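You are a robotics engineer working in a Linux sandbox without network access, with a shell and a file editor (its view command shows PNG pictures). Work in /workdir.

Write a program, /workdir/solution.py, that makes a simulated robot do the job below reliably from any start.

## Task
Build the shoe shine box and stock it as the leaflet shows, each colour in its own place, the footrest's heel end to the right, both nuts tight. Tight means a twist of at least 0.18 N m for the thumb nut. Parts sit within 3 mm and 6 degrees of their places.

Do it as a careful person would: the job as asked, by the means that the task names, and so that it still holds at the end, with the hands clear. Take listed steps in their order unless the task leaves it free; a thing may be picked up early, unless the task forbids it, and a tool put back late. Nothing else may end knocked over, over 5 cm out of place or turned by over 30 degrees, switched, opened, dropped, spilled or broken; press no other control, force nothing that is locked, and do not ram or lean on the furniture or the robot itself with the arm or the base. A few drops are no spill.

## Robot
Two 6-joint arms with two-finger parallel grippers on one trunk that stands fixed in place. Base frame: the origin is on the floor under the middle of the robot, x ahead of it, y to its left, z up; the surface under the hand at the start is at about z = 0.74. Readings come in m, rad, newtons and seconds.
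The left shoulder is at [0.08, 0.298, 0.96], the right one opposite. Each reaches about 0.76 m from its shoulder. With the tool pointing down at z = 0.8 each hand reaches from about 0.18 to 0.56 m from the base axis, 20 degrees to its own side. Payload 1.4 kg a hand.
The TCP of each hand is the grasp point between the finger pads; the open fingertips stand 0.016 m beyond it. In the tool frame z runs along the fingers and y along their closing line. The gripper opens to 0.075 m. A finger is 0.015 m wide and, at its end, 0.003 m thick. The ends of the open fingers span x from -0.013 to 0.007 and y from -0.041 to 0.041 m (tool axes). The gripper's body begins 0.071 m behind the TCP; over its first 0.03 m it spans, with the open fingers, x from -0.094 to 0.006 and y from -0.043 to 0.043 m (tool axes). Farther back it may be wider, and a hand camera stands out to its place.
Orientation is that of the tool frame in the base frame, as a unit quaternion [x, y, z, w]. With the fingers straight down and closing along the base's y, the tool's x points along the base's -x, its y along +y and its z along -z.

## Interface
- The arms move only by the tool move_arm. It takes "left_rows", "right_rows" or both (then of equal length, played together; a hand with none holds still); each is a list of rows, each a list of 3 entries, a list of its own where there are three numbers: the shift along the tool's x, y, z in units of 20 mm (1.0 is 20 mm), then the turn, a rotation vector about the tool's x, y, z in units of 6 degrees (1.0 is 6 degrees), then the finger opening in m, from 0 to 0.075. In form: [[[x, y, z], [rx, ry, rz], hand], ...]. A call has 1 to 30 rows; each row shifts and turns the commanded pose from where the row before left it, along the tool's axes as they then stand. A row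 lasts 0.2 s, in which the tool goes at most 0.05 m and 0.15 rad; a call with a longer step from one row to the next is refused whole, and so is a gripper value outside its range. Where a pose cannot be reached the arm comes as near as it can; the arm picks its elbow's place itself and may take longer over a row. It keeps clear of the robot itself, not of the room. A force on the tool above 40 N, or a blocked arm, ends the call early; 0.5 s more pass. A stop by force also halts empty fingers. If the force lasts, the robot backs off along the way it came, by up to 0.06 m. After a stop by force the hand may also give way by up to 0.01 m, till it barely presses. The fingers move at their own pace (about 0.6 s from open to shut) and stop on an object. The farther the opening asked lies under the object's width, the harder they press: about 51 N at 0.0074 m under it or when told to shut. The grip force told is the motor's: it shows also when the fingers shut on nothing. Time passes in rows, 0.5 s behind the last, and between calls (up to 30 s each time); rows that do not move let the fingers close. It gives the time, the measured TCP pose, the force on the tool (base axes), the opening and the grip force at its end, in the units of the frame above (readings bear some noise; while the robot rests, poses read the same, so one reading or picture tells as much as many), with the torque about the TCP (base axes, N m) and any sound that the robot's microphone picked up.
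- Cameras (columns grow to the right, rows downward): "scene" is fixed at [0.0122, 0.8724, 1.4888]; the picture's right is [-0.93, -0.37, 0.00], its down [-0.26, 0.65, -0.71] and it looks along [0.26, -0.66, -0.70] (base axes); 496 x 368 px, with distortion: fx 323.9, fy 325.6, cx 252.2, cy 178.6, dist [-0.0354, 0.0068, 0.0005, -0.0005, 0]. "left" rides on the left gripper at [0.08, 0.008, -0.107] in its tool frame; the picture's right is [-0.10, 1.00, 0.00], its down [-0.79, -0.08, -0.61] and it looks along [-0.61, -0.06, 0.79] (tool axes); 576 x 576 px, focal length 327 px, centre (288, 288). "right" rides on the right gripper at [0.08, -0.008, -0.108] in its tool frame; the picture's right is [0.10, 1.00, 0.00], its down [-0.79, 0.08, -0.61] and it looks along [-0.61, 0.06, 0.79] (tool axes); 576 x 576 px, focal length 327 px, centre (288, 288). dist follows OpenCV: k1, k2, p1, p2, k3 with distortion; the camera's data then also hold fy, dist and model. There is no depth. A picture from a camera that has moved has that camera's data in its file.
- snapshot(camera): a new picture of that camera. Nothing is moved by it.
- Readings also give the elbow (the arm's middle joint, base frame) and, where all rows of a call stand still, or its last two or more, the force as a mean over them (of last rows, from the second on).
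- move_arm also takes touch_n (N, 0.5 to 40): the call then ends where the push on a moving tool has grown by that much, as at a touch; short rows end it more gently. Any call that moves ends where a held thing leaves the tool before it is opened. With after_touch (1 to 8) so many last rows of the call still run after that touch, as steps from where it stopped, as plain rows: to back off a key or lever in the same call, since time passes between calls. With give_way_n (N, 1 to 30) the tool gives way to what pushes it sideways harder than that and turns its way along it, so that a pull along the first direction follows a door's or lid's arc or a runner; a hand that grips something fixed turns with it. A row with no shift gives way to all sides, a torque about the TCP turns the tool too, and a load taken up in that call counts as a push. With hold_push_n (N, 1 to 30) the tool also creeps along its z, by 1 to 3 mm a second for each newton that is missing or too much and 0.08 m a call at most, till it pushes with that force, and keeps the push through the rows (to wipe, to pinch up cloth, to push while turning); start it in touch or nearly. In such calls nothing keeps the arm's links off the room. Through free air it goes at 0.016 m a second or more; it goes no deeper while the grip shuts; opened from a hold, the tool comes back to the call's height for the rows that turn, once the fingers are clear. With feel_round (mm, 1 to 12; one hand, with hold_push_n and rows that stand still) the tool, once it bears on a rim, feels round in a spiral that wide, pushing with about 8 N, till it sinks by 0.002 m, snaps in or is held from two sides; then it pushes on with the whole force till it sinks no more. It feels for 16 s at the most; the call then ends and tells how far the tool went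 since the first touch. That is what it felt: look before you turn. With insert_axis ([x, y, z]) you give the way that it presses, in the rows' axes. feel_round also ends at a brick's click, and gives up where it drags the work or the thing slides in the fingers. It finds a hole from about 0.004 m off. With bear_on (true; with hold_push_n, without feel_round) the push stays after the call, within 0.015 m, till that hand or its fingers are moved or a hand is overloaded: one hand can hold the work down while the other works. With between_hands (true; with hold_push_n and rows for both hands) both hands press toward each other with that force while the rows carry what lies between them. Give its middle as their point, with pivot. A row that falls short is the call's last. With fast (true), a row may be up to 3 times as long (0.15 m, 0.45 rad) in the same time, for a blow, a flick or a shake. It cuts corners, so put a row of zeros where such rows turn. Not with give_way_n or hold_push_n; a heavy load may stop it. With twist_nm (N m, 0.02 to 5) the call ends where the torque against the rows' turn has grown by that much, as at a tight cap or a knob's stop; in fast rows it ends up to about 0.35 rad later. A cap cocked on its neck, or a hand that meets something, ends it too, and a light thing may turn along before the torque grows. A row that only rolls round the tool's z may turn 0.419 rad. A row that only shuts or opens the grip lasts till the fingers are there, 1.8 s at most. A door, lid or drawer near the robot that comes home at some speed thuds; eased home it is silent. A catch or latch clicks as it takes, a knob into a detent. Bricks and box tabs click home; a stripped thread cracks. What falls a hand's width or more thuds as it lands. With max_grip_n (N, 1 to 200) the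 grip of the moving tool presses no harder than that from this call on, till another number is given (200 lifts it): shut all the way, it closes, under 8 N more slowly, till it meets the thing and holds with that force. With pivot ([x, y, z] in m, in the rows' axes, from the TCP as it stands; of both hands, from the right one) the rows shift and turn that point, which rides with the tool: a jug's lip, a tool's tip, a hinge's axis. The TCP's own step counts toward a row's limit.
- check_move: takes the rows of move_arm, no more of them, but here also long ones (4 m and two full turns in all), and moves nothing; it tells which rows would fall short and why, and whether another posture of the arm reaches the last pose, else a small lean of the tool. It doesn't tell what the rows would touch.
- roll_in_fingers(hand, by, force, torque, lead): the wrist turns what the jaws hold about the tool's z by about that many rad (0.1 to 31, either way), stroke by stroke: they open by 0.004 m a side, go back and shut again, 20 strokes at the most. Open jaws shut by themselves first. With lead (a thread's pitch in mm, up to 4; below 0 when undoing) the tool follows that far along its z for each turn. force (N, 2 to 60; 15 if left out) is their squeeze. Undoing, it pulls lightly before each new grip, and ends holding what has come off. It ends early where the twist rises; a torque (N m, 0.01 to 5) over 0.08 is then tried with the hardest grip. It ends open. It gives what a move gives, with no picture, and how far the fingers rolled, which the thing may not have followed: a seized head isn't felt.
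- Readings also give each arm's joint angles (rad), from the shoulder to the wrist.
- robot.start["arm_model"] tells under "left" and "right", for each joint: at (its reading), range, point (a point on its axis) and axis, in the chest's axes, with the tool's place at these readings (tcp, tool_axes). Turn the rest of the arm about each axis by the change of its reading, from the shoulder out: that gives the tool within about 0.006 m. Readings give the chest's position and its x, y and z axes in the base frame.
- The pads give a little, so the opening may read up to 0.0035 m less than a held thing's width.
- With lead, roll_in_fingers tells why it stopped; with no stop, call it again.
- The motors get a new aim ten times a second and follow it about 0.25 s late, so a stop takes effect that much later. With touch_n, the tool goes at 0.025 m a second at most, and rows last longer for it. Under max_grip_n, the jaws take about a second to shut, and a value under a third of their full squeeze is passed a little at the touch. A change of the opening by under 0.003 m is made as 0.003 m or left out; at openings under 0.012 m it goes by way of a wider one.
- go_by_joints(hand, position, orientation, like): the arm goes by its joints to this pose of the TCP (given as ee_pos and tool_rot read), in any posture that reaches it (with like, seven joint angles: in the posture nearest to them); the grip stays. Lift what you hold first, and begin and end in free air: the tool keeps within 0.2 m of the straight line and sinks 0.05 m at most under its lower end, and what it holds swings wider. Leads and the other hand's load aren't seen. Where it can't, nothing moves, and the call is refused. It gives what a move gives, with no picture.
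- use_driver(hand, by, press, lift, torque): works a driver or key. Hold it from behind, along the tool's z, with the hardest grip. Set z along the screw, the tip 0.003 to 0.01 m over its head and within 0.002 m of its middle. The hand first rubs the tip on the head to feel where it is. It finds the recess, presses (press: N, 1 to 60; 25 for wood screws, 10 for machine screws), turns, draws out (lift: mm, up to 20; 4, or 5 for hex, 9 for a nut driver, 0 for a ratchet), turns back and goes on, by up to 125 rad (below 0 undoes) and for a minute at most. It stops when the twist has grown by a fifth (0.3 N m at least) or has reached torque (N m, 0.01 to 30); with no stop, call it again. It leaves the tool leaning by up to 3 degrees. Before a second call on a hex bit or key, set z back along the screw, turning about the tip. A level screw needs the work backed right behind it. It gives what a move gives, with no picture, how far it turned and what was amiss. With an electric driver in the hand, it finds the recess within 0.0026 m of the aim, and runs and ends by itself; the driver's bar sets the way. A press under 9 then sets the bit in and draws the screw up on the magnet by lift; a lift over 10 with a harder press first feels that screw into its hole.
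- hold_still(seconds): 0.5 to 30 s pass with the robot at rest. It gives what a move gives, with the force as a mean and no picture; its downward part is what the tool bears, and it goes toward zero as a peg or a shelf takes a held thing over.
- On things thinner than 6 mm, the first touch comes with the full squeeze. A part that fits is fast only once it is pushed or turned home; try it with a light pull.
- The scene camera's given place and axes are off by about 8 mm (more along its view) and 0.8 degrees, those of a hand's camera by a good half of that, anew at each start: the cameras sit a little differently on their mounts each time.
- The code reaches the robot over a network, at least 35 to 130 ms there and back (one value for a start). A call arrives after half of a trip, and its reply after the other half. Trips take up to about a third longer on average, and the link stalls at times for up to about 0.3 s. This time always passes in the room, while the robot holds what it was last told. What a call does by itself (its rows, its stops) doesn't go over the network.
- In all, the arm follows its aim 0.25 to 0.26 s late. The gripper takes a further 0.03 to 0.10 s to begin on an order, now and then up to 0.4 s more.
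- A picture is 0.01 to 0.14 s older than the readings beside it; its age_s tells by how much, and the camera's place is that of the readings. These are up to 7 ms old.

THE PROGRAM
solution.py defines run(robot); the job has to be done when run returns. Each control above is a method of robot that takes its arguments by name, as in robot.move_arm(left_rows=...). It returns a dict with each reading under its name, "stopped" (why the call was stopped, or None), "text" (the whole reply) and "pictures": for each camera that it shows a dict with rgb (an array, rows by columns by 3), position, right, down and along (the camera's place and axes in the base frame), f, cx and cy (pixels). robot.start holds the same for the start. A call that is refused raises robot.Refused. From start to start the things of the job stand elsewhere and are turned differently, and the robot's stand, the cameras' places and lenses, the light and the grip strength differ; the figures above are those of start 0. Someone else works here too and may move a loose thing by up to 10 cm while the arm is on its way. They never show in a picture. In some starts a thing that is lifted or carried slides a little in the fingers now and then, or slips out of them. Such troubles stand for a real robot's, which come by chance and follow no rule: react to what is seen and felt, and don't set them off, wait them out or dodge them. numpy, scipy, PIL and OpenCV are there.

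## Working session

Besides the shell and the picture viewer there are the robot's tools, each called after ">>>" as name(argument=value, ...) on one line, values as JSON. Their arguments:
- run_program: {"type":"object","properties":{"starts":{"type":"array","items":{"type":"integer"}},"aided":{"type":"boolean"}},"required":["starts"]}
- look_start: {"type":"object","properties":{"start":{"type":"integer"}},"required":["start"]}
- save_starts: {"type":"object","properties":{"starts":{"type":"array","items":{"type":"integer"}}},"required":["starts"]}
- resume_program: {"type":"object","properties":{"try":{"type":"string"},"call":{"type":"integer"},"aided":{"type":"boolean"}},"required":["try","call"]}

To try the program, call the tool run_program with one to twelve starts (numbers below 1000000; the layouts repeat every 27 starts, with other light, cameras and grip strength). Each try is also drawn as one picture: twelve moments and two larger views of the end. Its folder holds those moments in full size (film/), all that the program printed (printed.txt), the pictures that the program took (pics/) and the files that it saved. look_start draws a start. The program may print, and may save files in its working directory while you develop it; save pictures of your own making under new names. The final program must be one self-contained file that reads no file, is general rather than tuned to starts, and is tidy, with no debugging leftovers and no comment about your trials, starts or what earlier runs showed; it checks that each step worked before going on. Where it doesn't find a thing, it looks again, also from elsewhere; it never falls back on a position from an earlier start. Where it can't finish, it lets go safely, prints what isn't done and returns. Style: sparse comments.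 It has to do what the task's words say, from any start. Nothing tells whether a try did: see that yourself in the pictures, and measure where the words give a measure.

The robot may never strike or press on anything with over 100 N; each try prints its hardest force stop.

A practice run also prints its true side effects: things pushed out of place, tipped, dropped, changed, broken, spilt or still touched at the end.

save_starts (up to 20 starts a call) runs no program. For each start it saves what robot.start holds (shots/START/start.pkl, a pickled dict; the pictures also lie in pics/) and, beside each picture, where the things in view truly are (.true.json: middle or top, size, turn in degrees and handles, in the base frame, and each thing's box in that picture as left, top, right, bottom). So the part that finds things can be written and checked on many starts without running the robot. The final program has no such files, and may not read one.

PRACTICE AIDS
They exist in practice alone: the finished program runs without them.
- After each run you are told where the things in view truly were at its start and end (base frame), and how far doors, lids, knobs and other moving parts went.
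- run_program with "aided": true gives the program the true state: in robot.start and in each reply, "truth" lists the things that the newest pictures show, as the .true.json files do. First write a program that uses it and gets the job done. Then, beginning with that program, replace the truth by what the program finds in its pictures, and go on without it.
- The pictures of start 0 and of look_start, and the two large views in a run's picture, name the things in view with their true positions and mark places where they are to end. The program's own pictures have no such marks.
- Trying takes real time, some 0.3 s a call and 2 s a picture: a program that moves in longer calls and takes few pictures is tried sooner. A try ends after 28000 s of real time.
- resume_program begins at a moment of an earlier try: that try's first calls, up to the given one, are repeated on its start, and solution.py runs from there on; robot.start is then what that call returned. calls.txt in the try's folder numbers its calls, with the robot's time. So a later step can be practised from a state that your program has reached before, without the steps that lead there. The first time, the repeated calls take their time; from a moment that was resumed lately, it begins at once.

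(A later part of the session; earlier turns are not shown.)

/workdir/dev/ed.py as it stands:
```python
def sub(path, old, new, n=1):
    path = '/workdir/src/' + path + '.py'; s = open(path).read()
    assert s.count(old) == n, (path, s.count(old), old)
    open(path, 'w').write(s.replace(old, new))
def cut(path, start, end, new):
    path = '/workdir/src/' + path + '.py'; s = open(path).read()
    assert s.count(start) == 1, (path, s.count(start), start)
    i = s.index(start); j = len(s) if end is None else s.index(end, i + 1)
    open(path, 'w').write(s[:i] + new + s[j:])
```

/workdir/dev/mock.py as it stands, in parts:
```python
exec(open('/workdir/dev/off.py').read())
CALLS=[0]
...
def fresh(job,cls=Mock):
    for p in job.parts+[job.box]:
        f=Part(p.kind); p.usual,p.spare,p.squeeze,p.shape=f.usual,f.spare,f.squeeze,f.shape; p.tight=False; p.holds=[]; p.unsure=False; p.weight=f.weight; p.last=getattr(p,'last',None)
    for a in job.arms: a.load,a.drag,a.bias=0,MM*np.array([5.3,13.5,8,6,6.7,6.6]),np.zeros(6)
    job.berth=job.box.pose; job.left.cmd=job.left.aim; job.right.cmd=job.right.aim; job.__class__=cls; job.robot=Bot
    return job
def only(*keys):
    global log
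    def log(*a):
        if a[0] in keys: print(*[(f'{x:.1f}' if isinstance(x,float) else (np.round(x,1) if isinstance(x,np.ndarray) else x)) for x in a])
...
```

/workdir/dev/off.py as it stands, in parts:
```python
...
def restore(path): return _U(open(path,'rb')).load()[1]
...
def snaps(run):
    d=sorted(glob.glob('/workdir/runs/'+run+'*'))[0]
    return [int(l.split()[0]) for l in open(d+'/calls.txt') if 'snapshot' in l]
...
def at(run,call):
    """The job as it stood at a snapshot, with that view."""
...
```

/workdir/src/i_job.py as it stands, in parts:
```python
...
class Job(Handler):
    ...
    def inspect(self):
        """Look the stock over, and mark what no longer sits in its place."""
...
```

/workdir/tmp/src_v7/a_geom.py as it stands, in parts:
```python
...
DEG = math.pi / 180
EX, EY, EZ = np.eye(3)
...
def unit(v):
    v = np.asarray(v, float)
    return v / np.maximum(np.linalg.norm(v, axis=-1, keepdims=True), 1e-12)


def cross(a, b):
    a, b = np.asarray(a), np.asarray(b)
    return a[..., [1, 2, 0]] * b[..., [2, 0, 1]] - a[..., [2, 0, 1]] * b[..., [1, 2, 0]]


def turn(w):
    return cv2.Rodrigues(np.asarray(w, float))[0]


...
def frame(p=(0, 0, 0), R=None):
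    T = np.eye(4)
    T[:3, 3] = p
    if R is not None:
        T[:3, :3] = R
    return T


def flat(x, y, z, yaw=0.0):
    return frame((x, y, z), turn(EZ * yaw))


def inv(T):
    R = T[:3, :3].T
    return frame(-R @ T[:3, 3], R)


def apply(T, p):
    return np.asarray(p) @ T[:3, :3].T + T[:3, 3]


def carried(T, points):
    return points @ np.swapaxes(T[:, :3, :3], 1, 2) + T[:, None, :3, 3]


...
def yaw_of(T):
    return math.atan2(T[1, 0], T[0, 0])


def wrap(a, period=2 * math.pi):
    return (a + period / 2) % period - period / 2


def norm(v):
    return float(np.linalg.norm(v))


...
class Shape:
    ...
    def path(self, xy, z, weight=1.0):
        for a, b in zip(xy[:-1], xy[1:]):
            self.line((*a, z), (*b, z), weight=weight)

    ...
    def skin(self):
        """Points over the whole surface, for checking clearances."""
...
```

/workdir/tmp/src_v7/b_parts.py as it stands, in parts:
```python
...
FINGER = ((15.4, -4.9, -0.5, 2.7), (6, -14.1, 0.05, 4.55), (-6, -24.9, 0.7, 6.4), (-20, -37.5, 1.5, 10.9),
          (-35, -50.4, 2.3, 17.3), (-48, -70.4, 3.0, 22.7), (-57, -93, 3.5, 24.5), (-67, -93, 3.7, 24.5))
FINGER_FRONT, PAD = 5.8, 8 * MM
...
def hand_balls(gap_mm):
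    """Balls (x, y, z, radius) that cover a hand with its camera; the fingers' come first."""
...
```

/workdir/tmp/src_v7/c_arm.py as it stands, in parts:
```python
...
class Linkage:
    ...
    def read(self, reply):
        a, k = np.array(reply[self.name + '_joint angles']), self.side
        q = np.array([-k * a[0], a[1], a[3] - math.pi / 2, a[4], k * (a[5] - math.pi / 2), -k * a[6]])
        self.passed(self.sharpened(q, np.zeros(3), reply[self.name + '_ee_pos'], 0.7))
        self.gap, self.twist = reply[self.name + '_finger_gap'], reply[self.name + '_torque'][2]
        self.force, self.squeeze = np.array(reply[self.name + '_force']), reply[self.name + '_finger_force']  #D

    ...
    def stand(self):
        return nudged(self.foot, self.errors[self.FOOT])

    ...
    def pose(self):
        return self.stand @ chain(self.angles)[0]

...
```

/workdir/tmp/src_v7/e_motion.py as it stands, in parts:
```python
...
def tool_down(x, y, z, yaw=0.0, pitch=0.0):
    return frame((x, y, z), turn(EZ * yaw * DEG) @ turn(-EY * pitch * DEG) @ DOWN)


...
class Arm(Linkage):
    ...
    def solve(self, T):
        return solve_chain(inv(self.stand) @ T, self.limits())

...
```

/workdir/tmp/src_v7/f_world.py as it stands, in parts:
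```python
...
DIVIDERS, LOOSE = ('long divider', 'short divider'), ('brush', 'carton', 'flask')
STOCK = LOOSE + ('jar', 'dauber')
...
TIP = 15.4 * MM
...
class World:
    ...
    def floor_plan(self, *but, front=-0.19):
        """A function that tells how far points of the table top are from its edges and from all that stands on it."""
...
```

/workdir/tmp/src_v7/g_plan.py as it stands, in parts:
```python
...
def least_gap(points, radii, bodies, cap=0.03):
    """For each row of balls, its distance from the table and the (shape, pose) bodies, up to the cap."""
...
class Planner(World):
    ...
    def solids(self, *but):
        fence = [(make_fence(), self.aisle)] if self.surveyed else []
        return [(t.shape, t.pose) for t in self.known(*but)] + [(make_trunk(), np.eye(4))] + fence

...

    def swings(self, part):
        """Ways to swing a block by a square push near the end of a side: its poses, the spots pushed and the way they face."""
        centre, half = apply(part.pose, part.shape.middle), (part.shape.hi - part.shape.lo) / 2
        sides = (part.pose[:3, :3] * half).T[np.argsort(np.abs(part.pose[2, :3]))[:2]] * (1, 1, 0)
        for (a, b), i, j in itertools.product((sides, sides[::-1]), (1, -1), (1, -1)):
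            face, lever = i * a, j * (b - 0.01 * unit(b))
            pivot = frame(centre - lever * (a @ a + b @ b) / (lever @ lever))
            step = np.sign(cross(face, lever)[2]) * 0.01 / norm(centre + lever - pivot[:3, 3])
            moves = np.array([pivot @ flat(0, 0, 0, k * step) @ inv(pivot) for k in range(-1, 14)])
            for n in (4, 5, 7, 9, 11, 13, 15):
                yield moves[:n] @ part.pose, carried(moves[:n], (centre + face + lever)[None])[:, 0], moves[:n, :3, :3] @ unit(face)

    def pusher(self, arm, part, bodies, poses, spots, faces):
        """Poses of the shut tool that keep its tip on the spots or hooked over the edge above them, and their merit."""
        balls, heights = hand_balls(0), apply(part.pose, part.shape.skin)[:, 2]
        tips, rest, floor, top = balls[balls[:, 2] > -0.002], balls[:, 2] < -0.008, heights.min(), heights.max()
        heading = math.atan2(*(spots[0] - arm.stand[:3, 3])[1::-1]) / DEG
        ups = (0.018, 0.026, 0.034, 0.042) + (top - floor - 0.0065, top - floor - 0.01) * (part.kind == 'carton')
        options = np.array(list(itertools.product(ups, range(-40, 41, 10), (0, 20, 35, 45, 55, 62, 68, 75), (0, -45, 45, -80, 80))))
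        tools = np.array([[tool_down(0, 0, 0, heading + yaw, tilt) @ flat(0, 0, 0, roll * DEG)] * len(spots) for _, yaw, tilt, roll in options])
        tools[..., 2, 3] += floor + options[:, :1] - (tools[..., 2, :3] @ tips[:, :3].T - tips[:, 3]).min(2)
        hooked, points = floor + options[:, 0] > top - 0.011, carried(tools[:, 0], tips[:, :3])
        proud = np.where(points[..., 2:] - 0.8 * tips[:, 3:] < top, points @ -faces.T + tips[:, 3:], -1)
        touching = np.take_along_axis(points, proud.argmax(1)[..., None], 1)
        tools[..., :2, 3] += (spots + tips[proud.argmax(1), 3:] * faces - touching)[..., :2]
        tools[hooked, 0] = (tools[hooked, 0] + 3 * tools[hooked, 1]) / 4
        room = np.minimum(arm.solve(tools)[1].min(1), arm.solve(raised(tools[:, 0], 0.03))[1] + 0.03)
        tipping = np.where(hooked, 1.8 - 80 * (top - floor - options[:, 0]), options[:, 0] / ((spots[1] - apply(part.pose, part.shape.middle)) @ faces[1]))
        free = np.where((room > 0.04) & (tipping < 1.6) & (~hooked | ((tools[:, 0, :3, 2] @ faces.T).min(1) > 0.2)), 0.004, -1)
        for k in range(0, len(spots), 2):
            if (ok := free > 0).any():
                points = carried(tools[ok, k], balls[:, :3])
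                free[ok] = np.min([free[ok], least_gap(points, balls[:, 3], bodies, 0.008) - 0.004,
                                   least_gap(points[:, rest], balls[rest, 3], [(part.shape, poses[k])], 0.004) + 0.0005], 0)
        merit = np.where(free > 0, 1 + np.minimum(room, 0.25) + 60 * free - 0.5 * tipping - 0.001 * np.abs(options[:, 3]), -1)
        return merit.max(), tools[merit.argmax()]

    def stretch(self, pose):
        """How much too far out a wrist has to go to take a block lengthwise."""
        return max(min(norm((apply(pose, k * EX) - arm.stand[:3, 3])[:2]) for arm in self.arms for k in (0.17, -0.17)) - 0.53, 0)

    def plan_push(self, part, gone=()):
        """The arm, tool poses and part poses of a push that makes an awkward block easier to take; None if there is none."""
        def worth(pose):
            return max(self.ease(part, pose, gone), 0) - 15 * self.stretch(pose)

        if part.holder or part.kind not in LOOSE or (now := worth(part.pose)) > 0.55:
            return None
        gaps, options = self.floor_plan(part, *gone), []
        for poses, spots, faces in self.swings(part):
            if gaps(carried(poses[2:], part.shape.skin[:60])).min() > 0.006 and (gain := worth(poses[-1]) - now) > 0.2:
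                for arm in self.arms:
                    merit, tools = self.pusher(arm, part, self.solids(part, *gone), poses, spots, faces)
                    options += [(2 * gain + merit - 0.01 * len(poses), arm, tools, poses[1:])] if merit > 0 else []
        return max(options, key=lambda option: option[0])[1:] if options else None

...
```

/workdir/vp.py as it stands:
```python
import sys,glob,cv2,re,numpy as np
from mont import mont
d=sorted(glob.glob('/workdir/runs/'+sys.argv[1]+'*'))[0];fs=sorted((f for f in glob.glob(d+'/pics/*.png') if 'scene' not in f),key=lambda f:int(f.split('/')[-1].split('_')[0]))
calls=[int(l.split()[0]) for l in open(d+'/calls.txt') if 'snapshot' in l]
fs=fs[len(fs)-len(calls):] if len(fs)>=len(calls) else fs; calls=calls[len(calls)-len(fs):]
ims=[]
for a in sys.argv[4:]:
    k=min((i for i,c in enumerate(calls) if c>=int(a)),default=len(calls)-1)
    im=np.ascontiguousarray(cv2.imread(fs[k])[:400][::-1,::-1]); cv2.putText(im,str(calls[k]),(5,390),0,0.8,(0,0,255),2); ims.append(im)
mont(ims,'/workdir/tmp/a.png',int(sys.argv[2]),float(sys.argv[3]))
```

View /workdir/tmp/a.png

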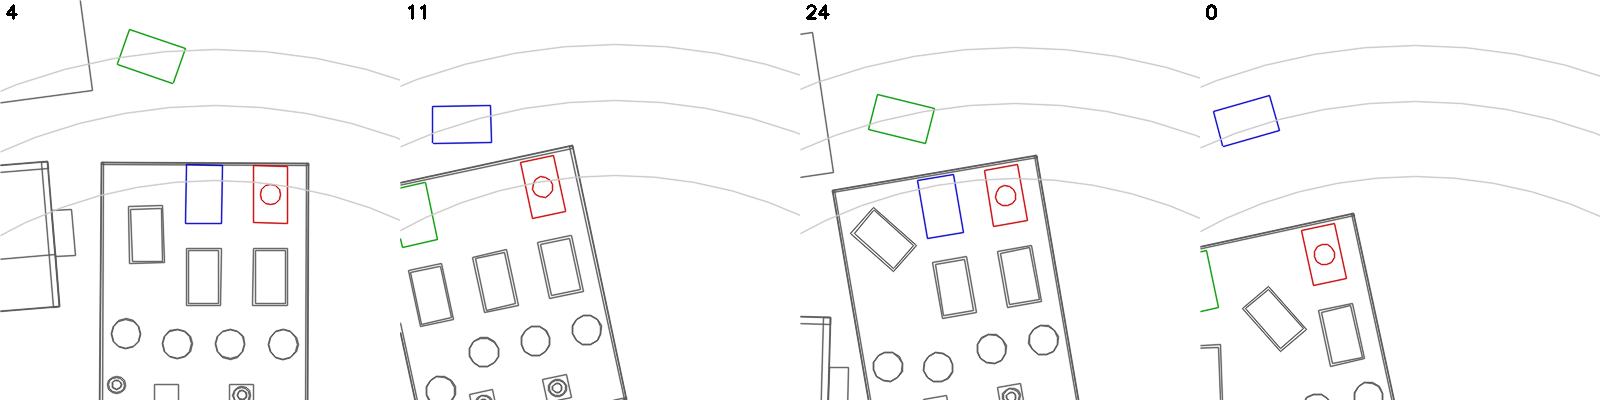

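```bash
cd /workdir; export OMP_NUM_THREADS=1 OPENBLAS_NUM_THREADS=1; cat > tmp/e.py <<'E'
exec(open('/workdir/dev/ed.py').read())
cut('g_plan','''    def swings(self, part):''','''    def pusher(''','''    def swings(self, part, slant):
        """Ways to swing a block by a push at this slant near the end of a side: its poses, the spots pushed and the way they face."""
        centre, half = apply(part.pose, part.shape.middle), (part.shape.hi - part.shape.lo) / 2
        sides = (part.pose[:3, :3] * half).T[np.argsort(np.abs(part.pose[2, :3]))[:2]] * (1, 1, 0)
        for (a, b), i, j in itertools.product((sides, sides[::-1]), (1, -1), (1, -1)):
            face, spot = i * unit(a), i * a + j * (b - 0.01 * unit(b))
            sense = np.sign(cross(face, spot)[2])
            line = turn(-EZ * sense * slant * DEG) @ face
            lever = spot - (spot @ line) * line
            if cross(line, lever)[2] * sense > 0.005:
                pivot = frame(centre - lever * (a @ a + b @ b) / (lever @ lever))
                step = sense * 0.01 / norm(centre + lever - pivot[:3, 3])
                moves = np.array([pivot @ flat(0, 0, 0, k * step) @ inv(pivot) for k in range(-1, 14)])
                for n in (4, 5, 7, 9, 11, 13, 15):
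                    yield moves[:n] @ part.pose, carried(moves[:n], (centre + spot)[None])[:, 0], moves[:n, :3, :3] @ face

''')
sub('g_plan','''        for poses, spots, faces in self.swings(part):
            if gaps(carried(poses[2:], part.shape.skin[:60])).min() > 0.006 and (gain := worth(poses[-1]) - now) > 0.2:
                for arm in self.arms:
                    merit, tools = self.pusher(arm, part, self.solids(part, *gone), poses, spots, faces)
                    options += [(2 * gain + merit - 0.01 * len(poses), arm, tools, poses[1:])] if merit > 0 else []
''','''        for slant in (0, 28, -28):
            for poses, spots, faces in self.swings(part, slant):
                if gaps(carried(poses[2:], part.shape.skin[:60])).min() > 0.006 and (gain := worth(poses[-1]) - now) > 0.2:
                    for arm in self.arms:
                        merit, tools = self.pusher(arm, part, self.solids(part, *gone), poses, spots, faces)
                        options += [((1 if slant else 2) * gain + merit - 0.01 * len(poses), arm, tools, poses[1:])] if merit > 0 else []
''')
E
python3 tmp/e.py; cat > tmp/t3.py <<'E'
exec(open('/workdir/dev/mock.py').read())
only('PUSH','PLAN','TROUBLE')
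for run in ('026_start4','024_start4','023_start4','022_start4'):
    if not os.path.exists(f'runs/{run}/box.pk'): continue
    job=fresh(restore(f'runs/{run}/box.pk')); p=[p for p in job.parts if p.name=='green carton'][0]
    def polar(T): d=T[:3,3]-job.right.stand[:3,3]; return round(norm(d[:2]),3), round(wrap(yaw_of(T)-math.atan2(d[1],d[0]),math.pi)/DEG)
    if p.local is not None: print(run,p.pose[:3,3]*1e3,polar(p.pose))
job=fresh(restore(f'runs/026_start4/box.pk')); p=[p for p in job.parts if p.name=='green carton'][0]
for q in job.parts:
    if q is not p and q.kind in LOOSE: q.local=None
for slant in (0,28,-28,38):
    for poses,spots,faces in job.swings(p,slant):
        m,tools=job.pusher(job.right,p,job.solids(p),poses,spots,faces)
        if m>0: print(slant,len(poses),polar(poses[-1]),round(m,2),round(job.stretch(poses[-1])-job.stretch(p.pose),3),round(job.floor_plan(p)(carried(poses[2:],p.shape.skin[:60])).min(),3),tools[0,2,3].round(3))
E
python3 tmp/t3.py
```

```text
026_start4 [ 819.32 -213.64  739.28] (0.77, 64)
024_start4 [ 817.03 -220.19  739.36] (0.768, 64)
0 4 (0.779, 56) 1.18 -0.014 0.022 0.767
0 5 (0.784, 52) 1.12 -0.02 0.016 0.767
0 7 (0.797, 44) 1.03 -0.028 0.004 0.774
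0 9 (0.81, 36) 0.58 -0.032 0.0 0.788
0 4 (0.784, 76) 0.92 0.047 0.04 0.767
0 5 (0.791, 82) 0.74 0.071 0.04 0.774
28 4 (0.771, 52) 1.18 -0.034 0.021 0.767
28 5 (0.773, 46) 1.18 -0.049 0.02 0.767
28 7 (0.778, 33) 1.17 -0.071 0.008 0.767
28 9 (0.786, 21) 1.08 -0.084 0.004 0.775
28 11 (0.796, 8) 0.94 -0.086 0.0 0.775
28 4 (0.778, 77) 1.01 0.046 0.044 0.767
28 5 (0.783, 84) 0.87 0.07 0.044 0.774
-28 4 (0.788, 71) 0.86 0.038 0.037 0.774
-28 5 (0.797, 75) 0.55 0.057 0.035 0.78
38 4 (0.769, 51) 1.16 -0.037 0.025 0.767
38 5 (0.769, 45) 1.16 -0.054 0.018 0.767
38 7 (0.772, 32) 1.16 -0.079 0.012 0.767
38 9 (0.777, 19) 1.08 -0.094 0.004 0.774
38 11 (0.785, 6) 1.08 -0.097 0.0 0.775
38 13 (0.795, -6) 0.78 -0.087 0.0 0.782
38 4 (0.777, 77) 1.03 0.045 0.044 0.767
38 5 (0.781, 84) 0.91 0.068 0.044 0.767
38 7 (0.79, -83) 0.48 0.075 0.044 0.78
```

```bash
cd /workdir; export OMP_NUM_THREADS=1 OPENBLAS_NUM_THREADS=1; cat > tmp/t4.py <<'E'
exec(open('/workdir/dev/mock.py').read())
job=fresh(restore(f'runs/026_start4/box.pk')); arm=job.right; print(PAD, FINGER, FINGER_FRONT)
b=hand_balls(60)
for roll in (0,20,35,50,80):
  row=[]
  for tilt in (49,56,62,67,72,77,82):
    best=(0,0)
    for z in np.arange(.77,.83,.002):
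        rs=np.arange(.65,.8,.002); T=np.array([tool_down(.08+r,-.298,z,0,tilt)@flat(0,0,0,roll*DEG) for r in rs])
        ok=(arm.solve(T)[1]>.03)&(least_gap(carried(T,b[:,:3]),b[:,3],[])>.001)
        tip=apply(T[0],TIP*EZ)
        if ok.any() and tip[2]<.80: best=max(best,(round((rs[ok].max()+tip[0]-.73)*1e3),round(tip[2]*1e3-740)))
    row.append(best)
  print(roll,row)
print((job.leaflet.pose[:3,3]*1e3).round(), job.leaflet.shape.lo, job.leaflet.shape.hi)
E
python3 tmp/t4.py; sed -n '/^def make_leaflet/,/^$/p' src/b_parts.py; python3 vp.py 024_start4 2 1 $(grep snapshot runs/024_start4/calls.txt | awk '$1>186 && $1<=195 {print $1}' | head -4)
```

```text
0.008 ((15.4, -4.9, -0.5, 2.7), (6, -14.1, 0.05, 4.55), (-6, -24.9, 0.7, 6.4), (-20, -37.5, 1.5, 10.9), (-35, -50.4, 2.3, 17.3), (-48, -70.4, 3.0, 22.7), (-57, -93, 3.5, 24.5), (-67, -93, 3.7, 24.5)) 5.8
0 [(670, 52), (693, 59), (712, 59), (724, 60), (0, 0), (0, 0), (0, 0)]
20 [(672, 48), (695, 59), (712, 59), (724, 60), (735, 59), (0, 0), (0, 0)]
35 [(674, 60), (697, 59), (714, 59), (726, 60), (735, 59), (0, 0), (0, 0)]
50 [(680, 54), (701, 59), (718, 59), (728, 60), (737, 59), (743, 59), (0, 0)]
80 [(692, 60), (713, 59), (726, 59), (734, 60), (741, 59), (743, 59), (743, 60)]
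[744.  74. 743.] [ 0.   -0.21  0.  ] [0.19 0.21 0.26]
def make_leaflet():
    s = Shape(None, 12.0)
    up = np.array([math.sin(33 * DEG), 0, math.cos(33 * DEG)])
    corners = [EY * y + up * h for y, h in ((-210, 2), (210, 2), (210, 309), (-210, 309))]
    s.solid(corners + [(190, y, 0) for y in (-210, 210)])
    for a, b in zip(corners, corners[1:] + corners[:1]):
        s.line(a - EX, b - EX)
    for y in range(-202, 203, 101):
        s.line(EY * y + up * 8 - EX, EY * y + up * 276 - EX, weight=0.5)
    for h in (95, 186):
        s.line(EY * -202 + up * h - EX, EY * 202 + up * h - EX, weight=0.5)
    return s.done()
```

View /workdir/tmp/a.png

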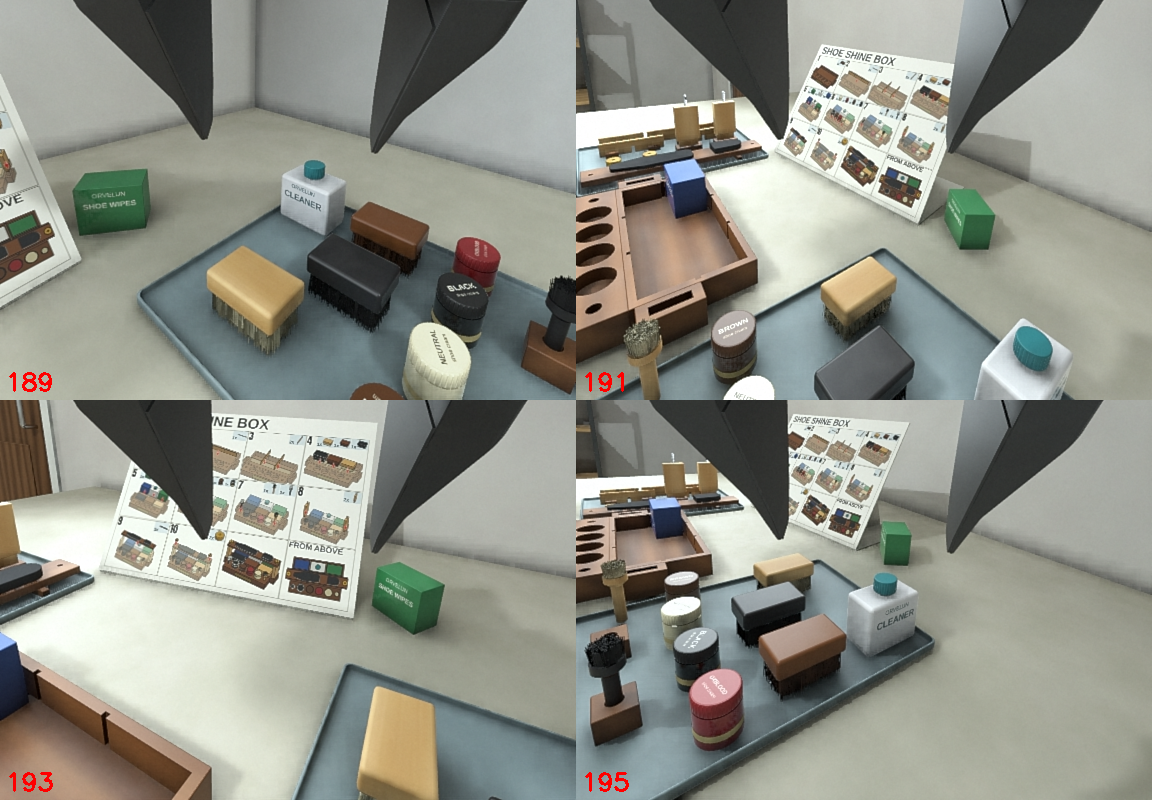

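```bash
cd /workdir; export OMP_NUM_THREADS=1 OPENBLAS_NUM_THREADS=1; cp tmp/src_v7/g_plan.py src/; python3 dev/mock.py 030_start104 | cut -c1-150; cat > tmp/t2.py <<'E'
exec(open('/workdir/dev/off.py').read())
import re
_log=log
out=[]
def log(*a):
    if a[0]=='INSPECT': out.append(a[1].split()[0][:3]+a[1].split()[-1][0]+' '+a[2].replace('0.','.').replace(' n ','/'))
for s in sys.argv[1:]:
    run=f'030_start{s}'; L=open(f'runs/{run}/log.txt').read()
    calls=sorted({int(m) for m in re.findall(r'\[(\d+)\] INSPECT',L)}); tight=int(re.findall(r'\[(\d+)\] TIGHT',L)[0])
    for c in (calls[0],[c for c in calls if c>tight][0]):
        views=[]
        for k in [k for k in snaps(run) if k<=c][-4:]:
            job,v=at(run,k); views.append(v)
        for v in views: v.arm=job.left if v.arm.name=='left' else job.right
        job.overlook=lambda arm,pts,vs,*a: vs.extend(v for v in views if v.arm is arm)
        out.clear(); job.inspect(); print(s,c,[p.name for p in job.parts if p.kind in STOCK and p.seat is None],'|'.join(o for o in out if float(o.split()[1])<.56),flush=True)
E
timeout 570 ./par.sh tmp/t2.py 81 92 105 95 86 88 98 102 101 90 93 104 | cut -c1-200; ./mk.sh dev/full.py
```

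```text
030_start104
stroke left 19 0.0
stroke right 19 0.0
478 calls 806 s 14 cpu
81 623 [] 
81 1194 [] 
92 626 [] 
92 873 [] 
105 501 [] 
105 756 [] 
95 447 [] 
95 698 [] 
86 451 [] 
86 807 [] 
88 415 [] 
88 656 [] 
98 594 [] 
98 904 [] 
102 430 [] 
102 685 [] 
101 561 [] 
101 1106 [] 
90 558 [] blab .54 .55/346
90 811 [] 
93 446 [] 
93 723 [] 
104 464 [] blad .54 .75/115
104 736 [] 
2791 solution.py
```

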